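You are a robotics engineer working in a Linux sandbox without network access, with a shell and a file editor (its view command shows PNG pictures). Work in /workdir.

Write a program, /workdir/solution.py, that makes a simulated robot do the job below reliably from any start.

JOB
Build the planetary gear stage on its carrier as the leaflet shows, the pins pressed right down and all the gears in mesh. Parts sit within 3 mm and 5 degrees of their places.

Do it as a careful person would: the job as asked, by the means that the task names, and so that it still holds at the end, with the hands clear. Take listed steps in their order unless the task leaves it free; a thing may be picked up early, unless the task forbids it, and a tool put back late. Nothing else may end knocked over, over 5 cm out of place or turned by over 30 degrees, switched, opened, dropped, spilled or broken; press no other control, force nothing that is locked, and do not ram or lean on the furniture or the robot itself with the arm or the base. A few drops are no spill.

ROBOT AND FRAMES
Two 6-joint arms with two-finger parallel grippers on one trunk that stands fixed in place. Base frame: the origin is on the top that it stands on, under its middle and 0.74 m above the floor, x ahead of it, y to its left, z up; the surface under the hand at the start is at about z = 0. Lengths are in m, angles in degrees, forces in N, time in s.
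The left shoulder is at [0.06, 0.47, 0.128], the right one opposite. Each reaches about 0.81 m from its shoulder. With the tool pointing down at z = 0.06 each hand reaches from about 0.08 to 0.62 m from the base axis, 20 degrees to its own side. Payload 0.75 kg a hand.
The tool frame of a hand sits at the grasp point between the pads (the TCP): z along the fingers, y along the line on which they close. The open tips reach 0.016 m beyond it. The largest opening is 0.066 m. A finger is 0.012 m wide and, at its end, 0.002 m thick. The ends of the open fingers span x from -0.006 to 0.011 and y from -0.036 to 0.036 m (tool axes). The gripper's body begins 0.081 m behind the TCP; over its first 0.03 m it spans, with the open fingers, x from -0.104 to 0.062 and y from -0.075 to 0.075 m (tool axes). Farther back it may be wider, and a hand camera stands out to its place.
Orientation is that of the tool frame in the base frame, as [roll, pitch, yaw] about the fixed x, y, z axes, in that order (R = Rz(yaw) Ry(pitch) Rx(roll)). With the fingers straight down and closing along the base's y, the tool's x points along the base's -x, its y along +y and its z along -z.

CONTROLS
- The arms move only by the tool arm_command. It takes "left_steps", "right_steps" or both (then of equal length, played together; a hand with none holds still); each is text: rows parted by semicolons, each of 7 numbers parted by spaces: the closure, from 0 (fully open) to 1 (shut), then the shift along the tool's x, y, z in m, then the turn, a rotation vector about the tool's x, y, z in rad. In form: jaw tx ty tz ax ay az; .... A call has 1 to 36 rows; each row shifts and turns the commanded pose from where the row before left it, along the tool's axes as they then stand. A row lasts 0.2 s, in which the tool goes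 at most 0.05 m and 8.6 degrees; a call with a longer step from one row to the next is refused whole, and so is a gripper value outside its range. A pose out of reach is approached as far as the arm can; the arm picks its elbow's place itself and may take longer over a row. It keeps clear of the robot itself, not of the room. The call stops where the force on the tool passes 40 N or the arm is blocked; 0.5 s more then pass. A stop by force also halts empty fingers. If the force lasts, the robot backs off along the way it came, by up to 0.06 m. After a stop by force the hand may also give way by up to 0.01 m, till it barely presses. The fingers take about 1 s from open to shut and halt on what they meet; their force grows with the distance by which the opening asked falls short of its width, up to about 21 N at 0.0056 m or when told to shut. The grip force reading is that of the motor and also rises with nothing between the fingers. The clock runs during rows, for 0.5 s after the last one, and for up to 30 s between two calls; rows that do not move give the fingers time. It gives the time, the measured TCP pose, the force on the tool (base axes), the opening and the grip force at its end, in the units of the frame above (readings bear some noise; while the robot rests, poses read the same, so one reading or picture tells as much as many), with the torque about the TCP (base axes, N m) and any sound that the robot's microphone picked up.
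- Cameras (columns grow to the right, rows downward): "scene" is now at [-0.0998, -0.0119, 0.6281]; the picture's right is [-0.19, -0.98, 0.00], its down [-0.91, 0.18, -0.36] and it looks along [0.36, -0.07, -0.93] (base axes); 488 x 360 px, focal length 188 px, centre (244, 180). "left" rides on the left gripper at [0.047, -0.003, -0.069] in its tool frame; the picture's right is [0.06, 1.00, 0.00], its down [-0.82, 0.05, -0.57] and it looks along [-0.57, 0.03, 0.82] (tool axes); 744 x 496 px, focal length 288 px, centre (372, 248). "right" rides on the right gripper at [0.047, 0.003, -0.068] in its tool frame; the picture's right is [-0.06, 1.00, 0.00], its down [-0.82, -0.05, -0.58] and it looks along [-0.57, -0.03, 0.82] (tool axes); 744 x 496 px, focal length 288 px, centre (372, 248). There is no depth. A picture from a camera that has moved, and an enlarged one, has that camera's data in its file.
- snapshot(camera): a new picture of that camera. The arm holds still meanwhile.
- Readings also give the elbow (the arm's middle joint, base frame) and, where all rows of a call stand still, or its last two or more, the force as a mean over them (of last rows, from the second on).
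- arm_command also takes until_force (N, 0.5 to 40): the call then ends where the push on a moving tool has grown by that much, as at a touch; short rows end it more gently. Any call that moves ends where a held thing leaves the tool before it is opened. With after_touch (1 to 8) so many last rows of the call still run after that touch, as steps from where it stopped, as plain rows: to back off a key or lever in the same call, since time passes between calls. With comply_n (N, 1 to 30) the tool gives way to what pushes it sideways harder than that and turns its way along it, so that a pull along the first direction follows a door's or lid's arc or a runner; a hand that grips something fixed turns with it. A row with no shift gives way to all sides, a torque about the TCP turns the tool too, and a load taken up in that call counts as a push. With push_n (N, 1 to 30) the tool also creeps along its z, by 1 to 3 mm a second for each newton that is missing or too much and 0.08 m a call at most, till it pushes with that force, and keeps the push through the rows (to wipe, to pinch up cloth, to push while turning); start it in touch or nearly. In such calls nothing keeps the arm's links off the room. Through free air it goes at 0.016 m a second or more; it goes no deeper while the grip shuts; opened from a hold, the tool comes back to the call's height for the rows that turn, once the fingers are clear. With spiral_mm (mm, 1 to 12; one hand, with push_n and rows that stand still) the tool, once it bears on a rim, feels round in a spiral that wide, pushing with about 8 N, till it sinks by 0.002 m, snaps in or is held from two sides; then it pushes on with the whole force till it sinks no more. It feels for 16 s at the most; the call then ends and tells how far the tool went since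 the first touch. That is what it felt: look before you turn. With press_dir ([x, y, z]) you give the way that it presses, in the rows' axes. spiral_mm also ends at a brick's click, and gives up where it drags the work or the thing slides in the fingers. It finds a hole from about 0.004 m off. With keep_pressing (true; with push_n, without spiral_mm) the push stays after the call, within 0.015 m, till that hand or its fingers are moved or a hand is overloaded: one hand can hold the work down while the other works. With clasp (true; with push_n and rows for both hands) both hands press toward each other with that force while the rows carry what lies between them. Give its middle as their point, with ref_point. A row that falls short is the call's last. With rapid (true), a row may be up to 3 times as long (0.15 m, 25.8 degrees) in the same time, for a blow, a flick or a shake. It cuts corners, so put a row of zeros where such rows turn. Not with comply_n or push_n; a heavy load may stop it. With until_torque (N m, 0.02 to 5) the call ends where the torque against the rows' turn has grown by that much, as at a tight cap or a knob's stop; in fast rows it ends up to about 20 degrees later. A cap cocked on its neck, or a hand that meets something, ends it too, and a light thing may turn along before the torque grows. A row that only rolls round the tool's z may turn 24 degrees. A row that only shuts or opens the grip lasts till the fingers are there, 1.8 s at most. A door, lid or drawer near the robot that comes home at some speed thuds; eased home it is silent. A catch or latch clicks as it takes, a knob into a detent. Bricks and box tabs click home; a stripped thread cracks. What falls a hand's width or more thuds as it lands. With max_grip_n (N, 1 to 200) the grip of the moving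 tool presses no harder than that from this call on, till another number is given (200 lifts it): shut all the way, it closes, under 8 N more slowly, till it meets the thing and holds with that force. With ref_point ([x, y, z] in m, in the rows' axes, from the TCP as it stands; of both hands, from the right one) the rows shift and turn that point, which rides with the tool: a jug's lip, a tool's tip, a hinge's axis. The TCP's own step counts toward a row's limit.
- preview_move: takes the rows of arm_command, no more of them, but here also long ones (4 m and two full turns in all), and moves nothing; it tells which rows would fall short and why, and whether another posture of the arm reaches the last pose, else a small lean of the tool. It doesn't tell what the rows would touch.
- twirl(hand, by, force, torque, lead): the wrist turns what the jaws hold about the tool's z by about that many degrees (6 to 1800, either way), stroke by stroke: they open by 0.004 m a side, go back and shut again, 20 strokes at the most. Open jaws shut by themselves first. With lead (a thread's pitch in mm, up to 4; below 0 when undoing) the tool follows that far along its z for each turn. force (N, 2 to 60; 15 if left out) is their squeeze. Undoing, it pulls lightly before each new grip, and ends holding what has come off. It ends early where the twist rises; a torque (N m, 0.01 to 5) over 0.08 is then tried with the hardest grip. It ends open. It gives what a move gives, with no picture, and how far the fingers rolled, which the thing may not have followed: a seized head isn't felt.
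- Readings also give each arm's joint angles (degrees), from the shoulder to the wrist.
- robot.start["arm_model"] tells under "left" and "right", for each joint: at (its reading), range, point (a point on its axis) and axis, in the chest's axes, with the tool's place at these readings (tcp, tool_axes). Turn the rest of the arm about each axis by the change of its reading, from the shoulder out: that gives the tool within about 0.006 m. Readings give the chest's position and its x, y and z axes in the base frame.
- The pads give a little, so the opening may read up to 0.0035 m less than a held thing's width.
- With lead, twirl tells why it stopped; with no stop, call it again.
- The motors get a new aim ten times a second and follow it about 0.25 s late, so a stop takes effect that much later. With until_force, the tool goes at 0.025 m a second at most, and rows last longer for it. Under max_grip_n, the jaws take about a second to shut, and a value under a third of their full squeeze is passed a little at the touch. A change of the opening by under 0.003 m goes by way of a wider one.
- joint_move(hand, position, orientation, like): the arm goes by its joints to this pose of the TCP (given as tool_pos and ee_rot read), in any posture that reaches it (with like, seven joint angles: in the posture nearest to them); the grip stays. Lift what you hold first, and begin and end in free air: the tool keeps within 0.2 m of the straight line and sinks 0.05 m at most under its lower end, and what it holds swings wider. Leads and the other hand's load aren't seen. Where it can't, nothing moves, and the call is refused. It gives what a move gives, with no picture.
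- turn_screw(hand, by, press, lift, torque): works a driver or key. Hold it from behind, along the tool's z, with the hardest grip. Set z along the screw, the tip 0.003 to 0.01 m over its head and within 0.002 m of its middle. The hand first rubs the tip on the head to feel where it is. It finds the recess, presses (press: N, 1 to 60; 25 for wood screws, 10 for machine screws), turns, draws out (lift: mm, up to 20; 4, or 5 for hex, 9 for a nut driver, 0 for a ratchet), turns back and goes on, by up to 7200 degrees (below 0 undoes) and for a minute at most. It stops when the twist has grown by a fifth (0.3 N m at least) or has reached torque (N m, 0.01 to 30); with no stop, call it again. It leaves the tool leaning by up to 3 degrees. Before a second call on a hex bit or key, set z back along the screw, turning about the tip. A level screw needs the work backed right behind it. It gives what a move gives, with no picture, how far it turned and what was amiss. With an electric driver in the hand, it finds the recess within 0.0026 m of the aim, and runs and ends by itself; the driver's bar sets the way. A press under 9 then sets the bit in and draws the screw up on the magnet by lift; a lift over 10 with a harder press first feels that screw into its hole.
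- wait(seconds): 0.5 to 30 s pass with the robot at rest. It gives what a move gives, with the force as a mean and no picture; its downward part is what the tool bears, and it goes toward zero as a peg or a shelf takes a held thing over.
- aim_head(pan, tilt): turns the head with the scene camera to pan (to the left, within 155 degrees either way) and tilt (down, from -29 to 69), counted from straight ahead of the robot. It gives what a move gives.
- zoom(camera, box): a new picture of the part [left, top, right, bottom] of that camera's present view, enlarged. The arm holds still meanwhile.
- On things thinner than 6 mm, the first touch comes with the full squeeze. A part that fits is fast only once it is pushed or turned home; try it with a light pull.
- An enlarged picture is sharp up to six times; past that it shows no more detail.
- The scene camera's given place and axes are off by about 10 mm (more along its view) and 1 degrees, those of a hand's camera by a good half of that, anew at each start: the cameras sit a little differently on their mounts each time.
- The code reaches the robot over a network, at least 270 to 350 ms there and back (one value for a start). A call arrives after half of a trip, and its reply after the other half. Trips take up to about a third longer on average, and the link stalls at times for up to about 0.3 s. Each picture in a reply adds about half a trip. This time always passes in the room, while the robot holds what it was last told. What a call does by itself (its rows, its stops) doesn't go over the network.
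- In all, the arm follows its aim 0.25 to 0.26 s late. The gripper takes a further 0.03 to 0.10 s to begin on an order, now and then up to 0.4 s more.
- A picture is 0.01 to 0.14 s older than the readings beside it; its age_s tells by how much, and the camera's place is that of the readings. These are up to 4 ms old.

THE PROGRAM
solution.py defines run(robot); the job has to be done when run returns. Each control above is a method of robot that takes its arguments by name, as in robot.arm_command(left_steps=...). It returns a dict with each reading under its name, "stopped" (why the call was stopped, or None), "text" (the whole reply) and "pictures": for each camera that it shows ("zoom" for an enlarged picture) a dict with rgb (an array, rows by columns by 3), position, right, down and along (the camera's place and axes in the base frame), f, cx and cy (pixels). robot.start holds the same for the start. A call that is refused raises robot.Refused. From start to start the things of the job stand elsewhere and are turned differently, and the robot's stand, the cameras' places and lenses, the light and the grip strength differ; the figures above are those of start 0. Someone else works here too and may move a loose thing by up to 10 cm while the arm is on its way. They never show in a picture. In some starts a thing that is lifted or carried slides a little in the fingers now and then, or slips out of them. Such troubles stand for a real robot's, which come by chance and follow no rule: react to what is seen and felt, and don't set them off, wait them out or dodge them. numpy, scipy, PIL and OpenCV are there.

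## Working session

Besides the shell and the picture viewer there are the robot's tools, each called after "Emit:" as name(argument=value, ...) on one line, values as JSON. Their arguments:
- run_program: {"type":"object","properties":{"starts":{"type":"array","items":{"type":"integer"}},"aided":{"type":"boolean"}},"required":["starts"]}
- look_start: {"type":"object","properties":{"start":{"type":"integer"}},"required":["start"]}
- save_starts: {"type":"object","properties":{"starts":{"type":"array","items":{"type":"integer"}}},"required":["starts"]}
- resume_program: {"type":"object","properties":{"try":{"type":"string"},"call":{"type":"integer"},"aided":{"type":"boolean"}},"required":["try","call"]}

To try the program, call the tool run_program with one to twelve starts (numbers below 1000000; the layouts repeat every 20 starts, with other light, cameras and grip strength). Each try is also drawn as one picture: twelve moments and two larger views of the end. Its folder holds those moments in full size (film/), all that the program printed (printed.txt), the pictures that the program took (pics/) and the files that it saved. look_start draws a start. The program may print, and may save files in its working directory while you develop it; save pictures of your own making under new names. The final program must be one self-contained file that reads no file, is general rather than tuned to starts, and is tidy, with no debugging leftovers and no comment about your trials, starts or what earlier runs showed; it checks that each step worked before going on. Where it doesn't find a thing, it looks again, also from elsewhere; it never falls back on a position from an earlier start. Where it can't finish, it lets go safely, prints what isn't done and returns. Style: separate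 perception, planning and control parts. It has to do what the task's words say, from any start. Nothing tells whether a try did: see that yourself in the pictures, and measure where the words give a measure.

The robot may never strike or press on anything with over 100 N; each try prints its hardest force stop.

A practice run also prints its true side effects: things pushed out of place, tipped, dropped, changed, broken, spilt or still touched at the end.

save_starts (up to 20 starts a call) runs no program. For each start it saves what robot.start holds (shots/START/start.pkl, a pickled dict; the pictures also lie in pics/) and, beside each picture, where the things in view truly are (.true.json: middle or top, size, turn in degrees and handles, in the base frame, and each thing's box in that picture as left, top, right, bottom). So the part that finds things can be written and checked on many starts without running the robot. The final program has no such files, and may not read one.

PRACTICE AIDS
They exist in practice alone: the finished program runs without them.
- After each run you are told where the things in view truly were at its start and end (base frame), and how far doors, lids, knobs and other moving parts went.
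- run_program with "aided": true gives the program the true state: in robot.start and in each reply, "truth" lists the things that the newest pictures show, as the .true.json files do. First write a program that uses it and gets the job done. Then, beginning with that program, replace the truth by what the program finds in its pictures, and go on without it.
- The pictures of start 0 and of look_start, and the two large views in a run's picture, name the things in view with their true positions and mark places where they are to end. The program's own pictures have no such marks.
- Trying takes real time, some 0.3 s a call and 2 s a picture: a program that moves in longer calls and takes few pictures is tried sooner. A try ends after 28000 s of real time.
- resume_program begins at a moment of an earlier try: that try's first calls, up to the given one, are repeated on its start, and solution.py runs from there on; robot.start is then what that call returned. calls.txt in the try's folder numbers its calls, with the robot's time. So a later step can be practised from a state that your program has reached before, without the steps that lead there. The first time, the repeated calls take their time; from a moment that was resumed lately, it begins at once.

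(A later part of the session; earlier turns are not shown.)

```bash
cd /workdir; ls; wc -l src/* dev/*; cat src/a_geom.py src/b_edges.py
```

```text
dev
pics
runs
shots
solution.py
src
start0
   104 src/a_geom.py
   292 src/b_edges.py
   190 src/c_parts.py
   102 src/d_scene.py
   120 src/e_sight.py
   136 src/f_plan.py
   131 src/g_linkage.py
   186 src/h_arm.py
   193 src/i_skills.py
    80 src/j_main.py
    52 dev/ba.py
    41 dev/ba2.py
    38 dev/base.py
    31 dev/bias.py
     7 dev/build.py
  3930 dev/cams0.pkl
    36 dev/dry.py
     8 dev/ed.py
    35 dev/fb.py
    86 dev/fingba.py
    18 dev/fixP.pkl
    50 dev/fixba.py
    23 dev/fixgeo.py
    27 dev/kin.py
    43 dev/kinfit.py
   425 dev/layouts.pkl
    21 dev/lib.py
     8 dev/mklay.py
    12 dev/mont.py
    21 dev/mv.py
    23 dev/mv2.py
    18 dev/mv3.py
    23 dev/ov.py
    32 dev/partba.py
    25 dev/pb.py
    33 dev/pb2.py
    15 dev/q1.py
    30 dev/rackba.py
     4 dev/scenecams.pkl
    24 dev/scn.py
     9 dev/show.py
     8 dev/steps.py
    39 dev/stiff.py
    20 dev/t_fing.py
    22 dev/t_scene.py
    33 dev/t_scene2.py
    89 dev/trace.py
    12 dev/x1.py
    35 dev/x_prev.py
    22 dev/x_scene.py
    33 dev/x_steps.py
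  6995 total
import itertools
import math

import cv2
import numpy as np
from scipy.ndimage import median_filter
from scipy.spatial import ConvexHull
from scipy.spatial.transform import Rotation

MM = 1e-3
DEG = math.pi / 180
UP = np.array([0.0, 0.0, 1.0])


# ======================================================================================
# Geometry: poses are 4 x 4 matrices, lengths are in metres, angles in radians
# ======================================================================================

def rot(vector):
    return cv2.Rodrigues(np.array(vector, float).reshape(3, 1))[0]


def about_y(a):
    c, s = math.cos(a), math.sin(a)
    return np.array([[c, 0, s], [0, 1, 0], [-s, 0, c]])


def about_z(a):
    c, s = math.cos(a), math.sin(a)
    return np.array([[c, -s, 0], [s, c, 0], [0, 0, 1]])


def rotvec(matrix):
    return Rotation.from_matrix(matrix[:3, :3]).as_rotvec()


def pose(position=(0, 0, 0), rotation=None):
    T = np.eye(4)
    T[:3, 3] = position
    if rotation is not None:
        T[:3, :3] = rotation
    return T


def upright(x, y, z=0.0, yaw=0.0):
    return pose((x, y, z), about_z(yaw))


def inverse(T):
    return pose(-T[:3, :3].T @ T[:3, 3], T[:3, :3].T)


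def carry(T, points):
    return np.asarray(points, float) @ T[:3, :3].T + T[:3, 3]


def nudged(T, step):
    """T shifted by step[:3] and turned about its own origin by step[3:], both in the outer frame."""
    return pose(T[:3, 3] + step[:3], rot(step[3:]) @ T[:3, :3])


def difference(A, B):
    """The step that nudges B to A."""
    return np.r_[A[:3, 3] - B[:3, 3], rotvec(A[:3, :3] @ B[:3, :3].T)]


def raised(T, height):
    return nudged(T, np.r_[UP * height, 0, 0, 0])


def unit(v):
    return v / np.maximum(np.linalg.norm(v, axis=-1, keepdims=True), 1e-12)


def heading(angle):
    return np.array([math.cos(angle), math.sin(angle), 0.0])


def bearing(v):
    return math.atan2(v[1], v[0])


def wrap(angle, period=2 * math.pi):
    return (angle + period / 2) % period - period / 2


def lean(T):
    """Angle between the z axis of a pose and the vertical."""
    return math.acos(np.clip(T[2, 2], -1, 1))


def turn_between(a, b):
    axis = np.cross(a, b)
    return rot(unit(axis) * math.atan2(np.linalg.norm(axis), a @ b))


def levelled(T, height=0.0):
    """The upright pose that shares with T the point at this height on its axis."""
    R = turn_between(T[:3, 2], UP) @ T[:3, :3]
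    return pose(carry(T, UP * height) - UP * height, R)


def ease(share):
    return 0.5 - 0.5 * math.cos(math.pi * share)


# ======================================================================================
# Perception: edge models and their fit to pictures
# ======================================================================================

# What an edge looks like when crossed outward: the change of (brightness, warmth).
ANY, DARKER, LIGHTER, BLUER = (0, 0), (-1, 0), (1, 0), (0, -1)


class Shape:
    """Sample points on the edges of a thing, with the solids that can hide them."""

    def __init__(self):
        self.samples = np.zeros((0, 12))    # point, tangent, outward direction, look, weight
        self.barrels = []                   # round walls, whose outline depends on the view
        self.tubes = []
        self.blocks = []                    # convex solids, as the planes that bound them

    def add(self, points, tangents, outward, look, weight):
        n = len(points)
        block = np.c_[points, np.broadcast_to(tangents, (n, 3)), np.broadcast_to(outward, (n, 3)),
                      np.tile([*look, weight], (n, 1))]
        self.samples = np.r_[self.samples, block]

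    def circle(self, radius, z, look=ANY, at=(0, 0), count=36, weight=1.0, arc=(0, 2 * math.pi)):
        a = arc[0] + (np.arange(count) + 0.5) / count * (arc[1] - arc[0])
        out = np.c_[np.cos(a), np.sin(a), 0 * a]
        self.add(radius * out + [at[0], at[1], z], np.cross(UP, out), out, look, weight)

    def line(self, a, b, outward, look=ANY, count=10, weight=1.0):
        a, b = np.array(a, float), np.array(b, float)
        s = (np.arange(count)[:, None] + 0.5) / count
        self.add(a + s * (b - a), unit(b - a), outward, look, weight)

    def barrel(self, radius, z0, z1, look=ANY, at=(0, 0), count=8, weight=1.0):
        self.barrels.append((np.array(at[:2], float), radius, z0, z1, look, count, weight))

    def tube(self, inner, outer, z0, z1, at=(0, 0)):
        self.tubes.append((np.array(at[:2], float), inner, outer, z0, z1))

    def block(self, corners):
        self.blocks.append(np.unique(ConvexHull(corners).equations.round(6), axis=0))

    def prism(self, outline, z0, z1):
        self.block([(c[0], c[1], z) for c in outline for z in (z0, z1)])

    def distance(self, points):
        """A lower bound of each point's distance from the solids; negative inside them."""
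        nearest = np.full(len(points), np.inf)
        for at, inner, outer, z0, z1 in self.tubes:
            r = np.linalg.norm(points[:, :2] - at, axis=1)
            beside = np.maximum(r - outer, inner - r) if inner else r - outer
            over = np.maximum(points[:, 2] - z1, z0 - points[:, 2])
            nearest = np.minimum(nearest, np.where(np.minimum(beside, over) > 0, np.hypot(beside, over),
                                                   np.maximum(beside, over)))
        for planes in self.blocks:
            nearest = np.minimum(nearest, (points @ planes[:, :3].T + planes[:, 3]).max(1))
        return nearest

    def in_metres(self):
        """Scales a shape that was drawn in millimetres."""
        self.samples[:, :3] *= MM
        self.barrels = [(at * MM, r * MM, z0 * MM, z1 * MM, *rest) for at, r, z0, z1, *rest in self.barrels]
        self.tubes = [tuple(value * MM for value in tube) for tube in self.tubes]
        self.blocks = [planes * [1, 1, 1, MM] for planes in self.blocks]
        return self

    def seen_from(self, eye):
        """All edge samples for a camera at eye (in the shape's frame)."""
        outline = Shape()
        for at, radius, z0, z1, look, count, weight in self.barrels:
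            to_eye = eye[:2] - at
            distance = np.linalg.norm(to_eye)
            if distance > 1.3 * radius:
                for side in (-1, 1):
                    out = heading(bearing(to_eye) + side * math.acos(radius / distance))
                    foot = np.r_[at, 0] + radius * out
                    outline.line(foot + UP * z0, foot + UP * z1, out, look, count, weight)
        return np.r_[self.samples, outline.samples]

    def hides(self, points, eye, grow):
        """Which points the solids, grown by a margin, hide from eye (all in the shape's frame)."""
        ray = eye - points
        hidden = np.zeros(len(points), bool)
        rise = np.where(np.abs(ray[:, 2]) < 1e-9, 1e-9, ray[:, 2])
        run = np.maximum((ray[:, :2] ** 2).sum(1), 1e-12)
        for at, inner, outer, z0, z1 in self.tubes:
            a, b = (z0 - grow - points[:, 2]) / rise, (z1 + grow - points[:, 2]) / rise
            near, far = np.maximum(np.minimum(a, b), 0), np.minimum(np.maximum(a, b), 1)
            offset = points[:, :2] - at
            closest = np.clip(-(offset * ray[:, :2]).sum(1) / run, near, far)
            radii = [np.linalg.norm(offset + t[:, None] * ray[:, :2], axis=1) for t in (closest, near, far)]
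            hidden |= (far > near) & (radii[0] < outer + grow) & (np.maximum(radii[1], radii[2]) > inner - grow)
        for planes in self.blocks:
            height = points @ planes[:, :3].T + planes[:, 3] - grow
            slope = ray @ planes[:, :3].T
            slope[np.abs(slope) < 1e-12] = 1e-12
            t = -height / slope
            near = np.maximum(np.where(slope < 0, t, -np.inf).max(1), 0)
            far = np.minimum(np.where(slope > 0, t, np.inf).min(1), 1)
            hidden |= far > near
        return hidden


class View:
    """A picture, with its brightness and warmth gradients."""

    def __init__(self, picture):
        self.rgb = np.asarray(picture["rgb"])[:, :, :3]
        self.f = float(picture["f"])
        self.centre = np.array([picture["cx"], picture["cy"]], float) - 0.5
        self.size = np.array(self.rgb.shape[1::-1])
        axes = np.array([picture["right"], picture["down"], picture["along"]], float).T
        self.reported = pose(picture["position"], Rotation.from_matrix(axes).as_matrix())
        level = self.rgb.astype(np.float32) + 20
        self.channels = np.dstack([level.mean(2), 0.7 * np.log(level[..., 0] / level[..., 2])])
        self._gradients = {}

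    def gradients(self, blur):
        """Gradients scaled to the size of a step; that of brightness is relative to its surroundings."""
        if blur not in self._gradients:
            smooth = cv2.GaussianBlur(self.channels, (0, 0), blur)
            g = np.dstack([cv2.Sobel(smooth, -1, 1, 0), cv2.Sobel(smooth, -1, 0, 1)])
            g[..., ::2] /= cv2.GaussianBlur(self.channels[..., 0], (0, 0), 3 + 2 * blur)[..., None]
            self._gradients[blur] = g * (2.5 * math.hypot(blur, 0.9) / 8)
        return self._gradients[blur]

    def pixels(self, points):
        """Pixels of points given in the camera's frame."""
        return points[..., :2] / np.maximum(points[..., 2:], 1e-3) * self.f + self.centre

    def rays(self, pixels):
        flat = (np.atleast_2d(pixels) - self.centre) / self.f
        return np.c_[flat, np.ones(len(flat))]

    def contains(self, pixels, margin=3):
        return ((pixels > margin) & (pixels < self.size - 1 - margin)).all(-1)

    def sample(self, image, pixels):
        return cv2.remap(image, pixels.astype(np.float32), None, cv2.INTER_LINEAR)

    def edge_strength(self, pixels, normals, looks, blur):
        """How much the picture at pixels (n x m x 2) looks like the n expected edges."""
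        g = self.sample(self.gradients(blur), pixels)
        nx, ny = normals[:, 0, None, None], normals[:, 1, None, None]
        across, along = g[..., :2] * nx + g[..., 2:] * ny, g[..., :2] * ny - g[..., 2:] * nx
        signed = (across * looks[:, None, :]).sum(2)
        strength = np.where(looks.any(1)[:, None], signed, np.linalg.norm(across, axis=2))
        return strength - 0.5 * np.linalg.norm(along, axis=2)


def saturate(strength):
    strength = np.maximum(strength - 0.02, 0)
    return strength / (strength + 0.06)


class Outline:
    """The edges of placed shapes that a view shows. Poses here are in the camera's frame."""

    def __init__(self, view, placed, blockers=()):
        blocks = []
        for shape, T in placed:
            s = shape.seen_from(inverse(T)[:3, 3])
            R = T[:3, :3]
            blocks.append(np.c_[carry(T, s[:, :3]), s[:, 3:6] @ R.T, s[:, 6:9] @ R.T, s[:, 9:]])
        s = np.vstack(blocks)
        s = s[(s[:, 2] > 0.01) & view.contains(view.pixels(s[:, :3]))]
        for shape, T, grow in [(shape, T, -0.3 * MM) for shape, T in placed] + list(blockers):
            back = inverse(T)
            s = s[~shape.hides(carry(back, s[:, :3]), back[:3, 3], grow)]
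        self.view, self.points, self.looks, self.weights = view, s[:, :3], s[:, 9:11], s[:, 11]
        self.pixels = view.pixels(self.points)
        tangents = unit(view.pixels(self.points + 1e-5 * s[:, 3:6]) - self.pixels)
        normals = tangents[:, ::-1] * [1, -1]
        outward = ((view.pixels(self.points + 1e-5 * s[:, 6:9]) - self.pixels) * normals).sum(1)
        self.normals = normals * np.where(outward < 0, -1, 1)[:, None]

    def __len__(self):
        return len(self.points)

    def find_edges(self, reach):
        """Looks across every sample for edges within reach (pixels); keeps the best few."""
        step = max(0.5, reach / 14)
        blur = 0.8 if step < 0.9 else 1.5 if step < 1.8 else 3.0
        s = np.arange(-reach - step, reach + 1.5 * step, step)
        spots = self.pixels[:, None] + s[None, :, None] * self.normals[:, None]
        g = self.view.edge_strength(spots, self.normals, self.looks, blur)
        left, mid, right = g[:, :-2], g[:, 1:-1], g[:, 2:]
        peak = (mid > left) & (mid >= right) & self.view.contains(spots[:, 1:-1], 1)
        offset = s[1:-1] + step * 0.5 * (left - right) / np.minimum(left - 2 * mid + right, -1e-9)
        quality = np.where(peak, saturate(mid), 0)
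        best = np.argsort(-quality, axis=1)[:, :4]
        self.offsets, self.quality = np.take_along_axis(offset, best, 1), np.take_along_axis(quality, best, 1)

    def misfit(self, moved, spread):
        """Distance from each moved sample to its likeliest edge, and how much to trust that edge."""
        gap = self.offsets - ((self.view.pixels(moved) - self.pixels) * self.normals).sum(1)[:, None]
        trust = self.quality / (1 + (gap / spread) ** 2) ** 2
        best = trust.argmax(1)[:, None]
        return np.take_along_axis(gap, best, 1)[:, 0], np.take_along_axis(trust, best, 1)[:, 0]

    def slopes(self, moved):
        """Change of each sample's pixel across its edge with its position."""
        flat = moved[:, :2] / moved[:, 2:]
        return np.c_[self.normals, -(self.normals * flat).sum(1)] * self.view.f / moved[:, 2:]

    def best_shifts(self, reach, keep):
        """The shifts of the whole outline, in pixels, that lay it best on the picture's edges."""
        step = max(1.0, reach / 22)
        blur = 0.8 if step < 1.2 else 1.5 if step < 2.6 else 3.0
        s = np.arange(-reach, reach + step / 2, step)
        shifts = np.stack(np.meshgrid(s, s), -1).reshape(-1, 2)
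        use = slice(None, None, 1 + len(self) // 200)
        g = self.view.edge_strength(self.pixels[use, None] + shifts, self.normals[use], self.looks[use], blur)
        score = (self.weights[use] @ saturate(g)).reshape(len(s), -1).astype(np.float32)
        peaks = np.flatnonzero(score >= cv2.dilate(score, np.ones((5, 5))))
        return shifts[peaks[np.argsort(-score.ravel()[peaks])[:keep]]]


class Fit:
    """A fitted pose with its covariance, the share of its edges that were found, and their count."""

    def __init__(self, T, covariance=None, score=0.0, count=0):
        self.T, self.covariance, self.score, self.count = T, covariance, score, count


def refine(views, camera, members, start, guess, covariance, blockers, reaches):
    """Moves a rigid group of shapes from start onto the edges of views that share one camera pose.

    members are (shape, pose in the group); guess and covariance are the prior on the group's pose;
    blockers are (shape, pose, margin) of things that only hide; reaches are angles at the camera.
    """
    back = inverse(camera)
    blockers = [(shape, back @ T, grow) for shape, T, grow in blockers]
    prior = np.linalg.inv(covariance)
    T = start
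    for reach in reaches:
        outlines = [Outline(v, [(shape, back @ T @ P) for shape, P in members], blockers) for v in views]
        outlines = [o for o in outlines if len(o)]
        if sum(map(len, outlines)) < 10:
            return Fit(guess, covariance)
        for o in outlines:
            o.find_edges(max(reach * o.view.f, 2.5))
        undo = inverse(T) @ camera
        for share in (0.7, 0.5, 0.35, 0.25, 0.25):
            information, pull = prior.copy(), prior @ difference(guess, T)
            for o in outlines:
                spread = max(share * reach * o.view.f, 0.8)
                moved = carry(back @ T @ undo, o.points)
                gap, trust = o.misfit(moved, spread)
                slope = o.slopes(moved) @ camera[:3, :3].T
                rows = np.c_[slope, np.cross(carry(camera, moved) - T[:3, 3], slope)]
                weighted = rows.T * (trust * o.weights / spread ** 2)
                information += weighted @ rows
                pull += weighted @ gap
            T = nudged(T, np.linalg.solve(information, pull))
    found = sum(o.weights @ o.misfit(carry(back @ T @ undo, o.points), max(2.0, o.view.f / 300))[1] for o in outlines)
    total = sum(o.weights.sum() for o in outlines)
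    return Fit(T, np.linalg.inv(information), found / total, total)


def shifted_starts(view, camera, members, start, covariance, blockers, search, keep):
    """Poses near start whose outlines, shifted across the view by up to search, match it best."""
    back = inverse(camera)
    outline = Outline(view, [(shape, back @ start @ P) for shape, P in members],
                      [(shape, back @ T, grow) for shape, T, grow in blockers])
    if len(outline) < 10:
        return []
    slope = outline.slopes(outline.points) @ camera[:3, :3].T
    rows = np.c_[slope, np.cross(carry(camera, outline.points) - start[:3, 3], slope)]
    gain = np.linalg.solve(np.linalg.inv(covariance) + rows.T @ rows / 100, rows.T / 100)
    return [nudged(start, gain @ (outline.normals @ shift)) for shift in outline.best_shifts(search * view.f, keep)]


def fit_shapes(views, camera, members, guess, covariance, blockers=(), search=0.0, reach=0.02, draws=0):
    """The best refinement from the guess, from so many draws of the prior, and from shifts of these."""
    reaches = [r for r in (reach, reach / 2, reach / 4) if r > 0.006] + [0.005, 0.004]
    steps = np.random.default_rng(0).standard_normal((draws // 2, 6)) @ np.linalg.cholesky(covariance).T
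    starts = [guess] + [nudged(guess, sign * step) for step in steps for sign in (1, -1)]
    if search:
        starts = [guess] + [T for start in starts for T in shifted_starts(
            views[0], camera, members, start, covariance, blockers, search, 2 if draws else 4)]
    fits = [refine(views, camera, members, start, guess, covariance, blockers, reaches) for start in starts]
    most = max(max(fit.count for fit in fits), 1)
    return max(fits, key=lambda fit: fit.score * math.sqrt(fit.count / most))


def spread(shift, turn, rise=None, spin=None):
    """Covariance of a pose from the deviations of its level shift, tilt, rise and spin."""
    rise, spin = shift if rise is None else rise, turn if spin is None else spin
    return np.diag(np.array([shift, shift, rise, turn, turn, spin]) ** 2 + 1e-14)
```

```bash
cd /workdir; cat src/c_parts.py src/d_scene.py
```

```text
# ======================================================================================
# Perception: the things of the job, drawn in millimetres, standing on their origins
# ======================================================================================

STATIONS = [33 * MM * heading(k * 120 * DEG) for k in range(3)]     # the carrier's outer holes
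RACK_SLOTS = np.array([(-69, 0, 4), (-27, 0, 4), (15, 0, 4), (69, 0, 6)]) * MM      # three pins, then the sun
FINGERTIP = np.array([3.0, 0.0, 18.0]) * MM                         # between the tips, in the hand's frame
PAD = FINGERTIP - 4 * MM * UP                                       # where the fingers hold things
WIDEST = 66 * MM


def pin_shape():
    s = Shape()
    s.circle(4.9, 40, count=20)
    s.circle(6, 38.6, count=20)
    s.circle(6, 0.7, count=32)
    s.barrel(6, 2, 38, count=14)
    s.tube(0, 6, 0.5, 38.8)
    return s.in_metres()


def bush_shape():
    s = Shape()
    s.circle(12, 1.4, count=40)
    s.circle(12, 0.6, BLUER, count=40)
    s.circle(9, 15.6, count=28)
    s.circle(8.3, 16.5, count=28)
    s.circle(6.65, 16.5, LIGHTER, count=24)
    s.circle(6.2, 15.9, count=16)
    s.barrel(9, 3, 15, count=5)
    s.tube(6.1, 9, 0, 15.8)
    s.tube(6.1, 12, 0, 1.6)
    return s.in_metres()


def planet_shape():
    s = Shape()
    s.circle(15.4, 14, DARKER, count=54)
    s.circle(9.95, 14, LIGHTER)
    s.circle(9.2, 13.2, count=24)
    s.circle(9.2, 1.0, count=24)
    s.tube(9.2, 19.2, 0.5, 12)
    s.tube(9.2, 15.5, 0.5, 13.4)
    return s.in_metres()


def sun_shape():
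    s = Shape()
    s.circle(4.55, 60, count=20)
    s.circle(6, 58.3, count=20)
    s.barrel(6, 27, 58, count=12)
    s.circle(12.4, 26, DARKER, count=45)
    s.tube(0, 6, 26, 58.5)
    s.tube(0, 16.2, 12, 24)
    s.tube(0, 5, 0, 12)
    return s.in_metres()


def ring_shape():
    s = Shape()
    s.circle(62, 13.4, count=90)
    s.circle(62, 1.0, LIGHTER, count=90)
    s.circle(54.35, 14, count=90)
    s.tube(49.5, 62, 0, 13.5)
    return s.in_metres()


def plate_shape():
    s = Shape()
    rim = []
    for k in range(3):
        here, beyond, out = (heading((k * 120 + turn) * DEG) for turn in (0, 120, 60))
        for radius, z, look in ((12.3, 5.2, ANY), (11.4, 6.2, DARKER)):
            s.circle(radius, z, look, at=33 * here, count=8, arc=((k * 120 - 60) * DEG, (k * 120 + 60) * DEG))
            s.line(33 * here + radius * out + z * UP, 33 * beyond + radius * out + z * UP, out, look, count=16)
        s.circle(6.7, 6.0, at=33 * here, count=20)
        rim += [33 * here + 12.3 * heading((k * 120 + turn) * DEG) for turn in (-60, -20, 20, 60)]
    s.circle(13.85, 19.8)
    s.circle(6.85, 20, LIGHTER, count=24)
    s.barrel(13.9, 8, 18, count=4)
    s.prism(rim, 0, 5.2)
    s.tube(6.2, 13.9, 0, 19.3)
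    return s.in_metres()


def fixture_shape():
    """The base plate with its three posts, and the carrier; its x axis points at an outer hole."""
    s = Shape()
    s.circle(45.05, 26, count=70)
    s.circle(45.95, 24.7, DARKER, count=70)
    s.tube(0, 45.8, 10, 24.6)
    for at, bore in [((0, 0), 5.1)] + [(station / MM, 6.08) for station in STATIONS]:
        s.circle(bore, 24.7, LIGHTER, at=at, count=20)
        s.circle(bore + 0.95, 26, at=at, count=14)
    for k in range(3):
        u = heading((k * 120 + 60) * DEG)
        v = np.cross(UP, u)
        top = [52.8 * u - 9.1 * v, 74.2 * u - 9.1 * v, 74.2 * u + 9.1 * v, 52.8 * u + 9.1 * v]
        for a, b, out in zip(top, np.roll(top, -1, 0), (-v, u, v, -u)):
            s.line(a + 0.12 * (b - a) + 26.9 * UP, b + 0.12 * (a - b) + 26.9 * UP, out, count=7)
        s.prism(top, 10, 26.9)
        s.circle(3.97, 34.05, at=66.4 * u, count=12)
        s.tube(0, 3.9, 27, 34, at=66.4 * u)
        s.tube(0, 2, 34, 38, at=66.4 * u)
    for k in range(4):
        u, v = heading(k * 90 * DEG), heading((k + 1) * 90 * DEG)
        s.line(81.45 * u - 70 * v + 9.8 * UP, 81.45 * u + 70 * v + 9.8 * UP, u, count=24)
        s.circle(4.55, 10.5, LIGHTER, at=68.1 * (u + v), count=12)
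    s.prism([(x, y) for x in (-81.6, 81.6) for y in (-81.6, 81.6)], 0, 9.5)
    return s.in_metres()


def rack_shape():
    s = Shape()
    for side in (-1, 1):
        s.line((-85, 16 * side, 15.5), (85, 16 * side, 15.5), (0, side, 0), DARKER, count=40)
        s.line((89 * side, -11, 15.5), (89 * side, 11, 15.5), (side, 0, 0), DARKER, count=8)
        s.circle(4.6, 6.5, LIGHTER, at=(97 * side, 0), count=12)
    for slot in RACK_SLOTS[:3]:
        s.circle(7.25, 15.6, LIGHTER, at=slot / MM, count=16)
    s.prism([(x, y) for x in (-89, 89) for y in (-16, 16)], 0, 15.6)
    s.prism([(x, y) for x in (-104, 104) for y in (-17, 17)], 0, 5)
    return s.in_metres()


def finger_corners(width, z):
    """Corners of both fingers' sections at a height z along the hand, in metres."""
    back = FINGERTIP[2] - z
    return np.array([[(x, side * (width / 2 + y), z) for x in (-2 * MM - 0.363 * back, 8 * MM + 0.189 * back)
                      for y in (0.1 * back, 1.5 * MM + 0.478 * back)] for side in (-1, 1)])


def finger_shape(width):
    s = Shape()
    tips, middles, roots = (finger_corners(width, z * MM) for z in (18, -17, -60))
    for side, tip, middle, root in zip((-1, 1), tips, middles, roots):
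        s.line(tip[0], tip[2], UP, LIGHTER, count=12)
        s.line(tip[2] + [0, side * 0.4 * MM, 0], tip[3] - [0, side * 0.4 * MM, 0], (1, 0, 0), LIGHTER, 3, 2)
        s.line(tip[0], middle[0], (-1, 0, 0), LIGHTER, count=24)
        s.line(tip[3], tip[3] + 0.85 * (middle[3] - tip[3]), (0.3, side, 0.5), LIGHTER, count=24)
        s.block(np.r_[tip, root])
        s.block(np.r_[middle, root, root + [0, side * 0.06, 0]])
    return s


def stand_shape():
    """The robot's foot, the pole that leans back from it to the head, and the bases of both arms."""
    s = Shape()
    s.tube(0, 50, 0, 55)
    s.tube(0, 38, 55, 110)
    s.block([22 * heading(k * 45 * DEG) + centre for k in range(8) for centre in ((0, 0, 100), (-85, 0, 520))])
    for side in (-1, 1):
        centre = np.array([60, 470 * side, 0])
        for out in (heading(-side * 90 * DEG), heading(-side * 135 * DEG)):
            along = 36 * np.cross(UP, out)
            s.line(centre + 102 * out - along, centre + 102 * out + along, out, LIGHTER, count=30)
        s.prism([centre + 109 * heading((22.5 + 45 * k) * DEG) for k in range(8)], 0, 22)
        s.prism([centre + (x, y, 0) for x in (-200, 0) for y in (-50, 50)], 0, 70)
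        s.tube(0, 70, 22, 170, at=centre)
    return s.in_metres()


class Kind:
    """A kind of part, with its measures given in millimetres.

    The fingers hold it by a wall of the given width, whose middle is wall from its axis, with their
    tips at the height grip. In the stage it stands at the height seat. It is clear of all at hover
    above that, and on its way down it has to find its guides at the heights gates, if need be by
    turning to and fro by play. period is the turn that brings it onto itself (0 for a round part).
    """

    def __init__(self, name, shape, radius, height, width, grip, seat, hover, gates, wall=0.0, period=0.0, play=0.0):
        self.name, self.shape, self.period, self.play = name, shape, period, play
        self.radius, self.height, self.width = radius * MM, height * MM, width * MM
        self.grip, self.seat, self.hover, self.wall = grip * MM, seat * MM, hover * MM, wall * MM
        self.gates = [gate * MM for gate in gates]
        self.opening = self.width + 20 * MM


PIN = Kind("pin", pin_shape(), 6, 40, width=12, grip=24, seat=14, hover=24, gates=[12])
BUSH = Kind("bush", bush_shape(), 12, 16.5, width=18, grip=6, seat=26, hover=40, gates=[28])
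PLANET = Kind("planet", planet_shape(), 19.5, 14, width=38.5, grip=4, seat=28, hover=37, gates=[14.5])
RING = Kind("ring", ring_shape(), 62, 14, width=12.5, grip=3, seat=28, hover=26, gates=[14], wall=55.7,
            play=3 * DEG)
SUN = Kind("sun", sun_shape(), 16.5, 60, width=12, grip=42, seat=16, hover=26, gates=[14, 10], play=14 * DEG)
PLATE = Kind("plate", plate_shape(), 45.3, 20, width=27.8, grip=9, seat=42.5, hover=45, gates=[33.5, 11.5],
             period=120 * DEG, play=2 * DEG)
FIXTURE, RACK, STAND = fixture_shape(), rack_shape(), stand_shape()


# ======================================================================================
# Perception: finding things in the head camera's view of the bench
# ======================================================================================

BENCH_AREA = np.array([[-0.18, -0.54], [0.43, 0.54]])


def stitch(pictures):
    """One picture from enlarged parts of the same view."""
    f = min(p["f"] for p in pictures)
    low = np.min([np.array([-p["cx"], -p["cy"]]) / p["f"] for p in pictures], 0)
    high = np.max([(np.array(p["rgb"].shape[1::-1]) - [p["cx"], p["cy"]]) / p["f"] for p in pictures], 0)
    (width, height), (cx, cy) = ((high - low) * f).astype(int), -low * f
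    rgb = np.empty((height, width, 3), np.uint8)
    rgb[:] = np.median(np.vstack([p["rgb"][::8, ::8, :3].reshape(-1, 3) for p in pictures]), 0)
    for p in pictures:
        s = f / p["f"]
        placing = np.array([[s, 0, cx - 0.5 - s * (p["cx"] - 0.5)], [0, s, cy - 0.5 - s * (p["cy"] - 0.5)]])
        cv2.warpAffine(np.ascontiguousarray(p["rgb"][:, :, :3]), placing, (width, height), rgb,
                       cv2.INTER_LINEAR, cv2.BORDER_TRANSPARENT)
    return dict(pictures[0], rgb=rgb, f=f, cx=cx, cy=cy)


class Overview:
    """A view of the whole bench. Things are sought by their plan and confirmed by their edges."""

    CELL = 2 * MM

    def __init__(self, view):
        eye = pose(view.reported[:3, 3])
        stand = fit_shapes([view], view.reported, [(STAND, inverse(eye))], eye, spread(12 * MM, 1.2 * DEG, 16 * MM),
                           search=0.09, reach=0.03, draws=8)
        self.view, self.camera, self.score = view, eye @ inverse(stand.T) @ view.reported, stand.score
        self.grid = np.stack(np.meshgrid(*[np.arange(a, b, self.CELL) for a, b in BENCH_AREA.T], indexing="ij"), -1)
        smooth = cv2.GaussianBlur(view.channels, (0, 0), 1.0)
        smooth[..., 0] = np.log(smooth[..., 0])
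        self.lighter, self.warmer = np.moveaxis(smooth - self.bare_bench(smooth), 2, 0)
        self.foreign = np.clip(np.maximum((self.warmer - 0.02) / 0.06, (-0.3 - self.lighter) / 0.3), 0, 1)

    def bare_bench(self, image):
        """What the image would be with nothing on the bench."""
        middle = self.plan(image, 0)[50:-50, 90:-90]
        coarse = cv2.resize(image, None, fx=0.1, fy=0.1, interpolation=cv2.INTER_AREA)
        usual = np.median(middle, (0, 1))
        coarse[(np.abs(coarse - usual) > [0.4, 0.13]).any(2)] = usual
        return cv2.resize(median_filter(coarse, (15, 15, 1)), image.shape[1::-1])

    def plan(self, image, z):
        """The image as seen from above, for things at the height z."""
        points = np.dstack([self.grid, np.full(self.grid.shape[:2], z)])
        return self.view.sample(image.astype(np.float32), self.view.pixels(carry(inverse(self.camera), points)))

    def likely_places(self, shape, z, yaws, count):
        """Poses at which the shape's section at z lies on something foreign, with bare bench around it."""
        plan = self.plan(self.foreign, z)
        s = np.arange(-50, 51) * self.CELL
        cells = np.stack(np.meshgrid(s, s, [z], indexing="ij"), -1).reshape(-1, 3)
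        scores = []
        for yaw in yaws:
            gap = shape.distance(cells @ about_z(yaw)).reshape(len(s), -1)
            inside, around = gap < 0, (gap > 2 * MM) & (gap < 8 * MM)
            scores.append(cv2.filter2D(plan, -1, (inside / inside.sum() - 0.7 * around / around.sum()).astype(np.float32)))
        best = np.max(scores, 0)
        peaks = np.argwhere((best >= cv2.dilate(best, np.ones((11, 11)))) & (best > 0.3))
        peaks = sorted(map(tuple, peaks), key=lambda cell: -best[cell])[:count]
        return [upright(*self.grid[cell], 0, yaws[np.argmax([score[cell] for score in scores])]) for cell in peaks]

    def find(self, members, z, period=0.0, count=4, blockers=()):
        """Fits of a group whose first shape's section at z repeats after the turn period; the best first."""
        yaws = np.arange(0, period, 4 * DEG) if period else [0.0]
        turns = np.arange(0, 6.28, period) if period else [0.0]
        fits = []
        for T in self.likely_places(members[0][0], z, yaws, count):
            guesses = [T @ upright(0, 0, 0, turn) for turn in turns]
            prior = spread(4 * MM, 0.5 * DEG, 2 * MM, 4 * DEG if period else 0)
            fit = max((fit_shapes([self.view], self.camera, members, guess, prior, blockers, search=0.015, reach=0.008)
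                       for guess in guesses), key=lambda fit: fit.score)
            fits.append(Fit(self.on_bench(fit.T, z), fit.covariance, fit.score, fit.count))
        return sorted(fits, key=lambda fit: -fit.score)

    def on_bench(self, T, z):
        """The upright pose on the bench that looks like T."""
        eye, seen = self.camera[:3, 3], carry(T, UP * z)
        x, y, _ = eye + (seen - eye) * (eye[2] - z) / (eye[2] - seen[2])
        return upright(x, y, 0, bearing(T[:3, 0]))

    def leaflet(self):
        """A solid around the printed tent card: the large, light patches with much detail on them."""
        light = self.plan((self.warmer > 0.06) & (self.lighter > -0.16), 0) > 0.5
        detail = self.plan(np.linalg.norm(self.view.gradients(0.8)[..., ::2], axis=2) > 0.15, 0)
        card = Shape()
        for contour in cv2.findContours(light.astype(np.uint8), cv2.RETR_EXTERNAL, cv2.CHAIN_APPROX_SIMPLE)[0]:
            hull = cv2.convexHull(contour)[:, 0]
            inside = cv2.erode(cv2.fillConvexPoly(np.zeros(light.shape, np.uint8), hull, 1), np.ones((5, 5))) > 0
            foot = self.grid[hull[:, 1], hull[:, 0]]
            at_border = (np.abs(foot[:, 0, None] - BENCH_AREA[:, 0]) < 0.02).any()
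            if at_border and np.ptp(foot[:, 1]) > 0.1 and inside.any() and detail[inside].mean() > 0.06:
                away = np.array([np.sign(foot[:, 0].mean()), 0])
                card.block([(*(corner + back * away), z) for corner in foot for back, z in ((0, 0), (0.09, 0.27), (0.2, 0))])
        return card
```

```bash
cd /workdir; cat src/e_sight.py
```

```text
# ======================================================================================
# Perception: what is known of the bench, and what the cameras add to it
# ======================================================================================

class Part:
    """A part at the pose T. It rests on the "bench", in the "rack" or in the "stage"."""

    def __init__(self, kind, T, rest="bench"):
        self.kind, self.T, self.rest = kind, T, rest


class Bench:
    """Where things are. A part is either loose, built into the stage or in a hand."""

    def __init__(self):
        self.fixture = self.rack = None
        self.card = Shape()
        self.loose, self.built = [], []

    def stage(self):
        return [(FIXTURE, self.fixture)] + [(part.kind.shape, part.T) for part in self.built]

    def store(self):
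        return [(RACK, self.rack)] + [(part.kind.shape, part.T) for part in self.loose if part.rest == "rack"]

    def things(self, without=None):
        parts = [(part.kind.shape, part.T) for part in self.loose + self.built if part is not without]
        return [(FIXTURE, self.fixture), (RACK, self.rack), (self.card, pose())] + parts

    def survey(self, overview):
        """Takes in an overview; tells whether fixture and rack are known."""
        if self.fixture is None:
            self.fixture = next((fit.T for fit in overview.find([(FIXTURE, pose())], 20 * MM, 120 * DEG, 2)
                                 if fit.score > 0.55), None)
        if self.rack is None:
            stored = [(kind, pose(slot)) for kind, slot in zip((PIN, PIN, PIN, SUN), RACK_SLOTS)]
            members = [(RACK, pose())] + [(kind.shape, T) for kind, T in stored]
            self.rack = next((fit.T for fit in overview.find(members, 15 * MM, 180 * DEG, 3) if fit.score > 0.5), None)
            if self.rack is not None:
                self.loose = [Part(kind, self.rack @ T, "rack") for kind, T in stored]
        if self.fixture is None or self.rack is None:
            return False
        self.card = overview.leaflet()
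        self.loose = [part for part in self.loose if part.rest != "bench"]
        for kind, z, count, least in ((RING, 13, 3, 0.5), (PLATE, 5, 5, 0.5), (PLANET, 13, 9, 0.6), (BUSH, 8, 10, 0.62)):
            for fit in overview.find([(kind.shape, pose())], z * MM, kind.period, count):
                taken = any(np.linalg.norm((part.T - fit.T)[:2, 3]) < 15 * MM for part in self.loose + self.built)
                if fit.score > least and not taken:
                    self.loose.append(Part(kind, fit.T))
        return True


class Eye:
    """The camera of one hand."""

    def __init__(self, arm, bench):
        self.arm, self.bench = arm, bench
        self.view = None

    def find_mount(self, view):
        """Finds how the camera sits on the hand from the fingers that it shows."""
        fit = fit_shapes([view], self.arm.reported_mount, [(finger_shape(self.arm.width), pose())], pose(),
                         spread(6 * MM, 0.5 * DEG), search=0.15, draws=6)
        self.arm.mount = inverse(fit.T) @ self.arm.reported_mount
        return fit.score

    def look(self, at=None, zoom=2.0):
        """Takes a picture, enlarged round a point if one is given."""
        box = None
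        if at is not None:
            whole = self.arm.first_view
            half = whole.size / zoom / 2
            middle = np.clip(whole.pixels(carry(inverse(self.arm.camera), at)), half, whole.size - half)
            box = [int(round(value)) for value in (*(middle - half), *(middle + half))]
        self.view = self.arm.look(box)

    def _in_hand(self):
        """What rides with the hand and can hide other things."""
        arm = self.arm
        if arm.part is None:
            return [(finger_shape(arm.width), arm.hand, 1 * MM)]
        return [(finger_shape(arm.part.kind.width), arm.hand, 1 * MM), (arm.part.kind.shape, arm.hand @ arm.grip, 1 * MM)]

    def locate_hand(self, landmarks, lasting=True, doubt=None):
        """Corrects the hand's pose by the landmarks in the picture; tells whether they were found."""
        arm, hand = self.arm, self.arm.hand
        members = [(shape, inverse(hand) @ T) for shape, T in landmarks]
        prior = 2 * arm.calibration.doubt(arm.q) + spread(1.5 * MM, 0.6 * DEG)
        if len(arm.calibration.sightings) < 1:
            fit = fit_shapes([self.view], arm.camera, members, hand, spread(12 * MM, 2 * DEG), self._in_hand(),
                             search=0.16, reach=0.04, draws=10)
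        else:
            fit = fit_shapes([self.view], arm.camera, members, hand, prior, self._in_hand(), search=0.05, reach=0.02)
        if fit.score < 0.45 or fit.count < 40:
            return False
        covariance = fit.covariance if doubt is None else fit.covariance + doubt
        arm.calibration.learn(arm.q, hand @ inverse(fit.T) @ hand, covariance, lasting)
        return True

    def find(self, part, shift, rise, tilt=0.7 * DEG):
        """Fits a part that is off its known place by about so much."""
        kind = part.kind
        hiding = self._in_hand() + [(shape, T, 0.5 * MM) for shape, T in self.bench.things(without=part)
                                    if shape is not RACK] + [(RACK, self.bench.rack, -1 * MM)]
        distance = np.linalg.norm((self.arm.camera - part.T)[:3, 3])
        prior = spread(shift, tilt, rise, 5 * DEG if kind.period else 0)
        return fit_shapes([self.view], self.arm.camera, [(kind.shape, pose())], part.T, prior, hiding,
                          search=2.5 * shift / distance, draws=2)

    def find_held(self, slid=1.0):
        """Fits the pose of the held part in the hand."""
        arm, kind = self.arm, self.arm.part.kind
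        deviation = np.r_[np.array([2, 0.7, 2]) * MM, np.array([4 if kind.wall else 1.5, 3, 3 if kind.period or kind.wall else 0.01]) * DEG]
        held = inverse(pose(PAD)) @ arm.grip
        hiding = [(finger_shape(kind.width), pose(), 0.3 * MM)] + [(shape, inverse(arm.hand) @ T, -0.5 * MM) for shape, T in self.bench.stage()]
        fit = fit_shapes([self.view], arm.mount, [(kind.shape, held)], pose(PAD), np.diag((slid * deviation) ** 2),
                         hiding, search=0.04 * slid, draws=4)
        return Fit(fit.T @ held, fit.covariance, fit.score, fit.count)
```

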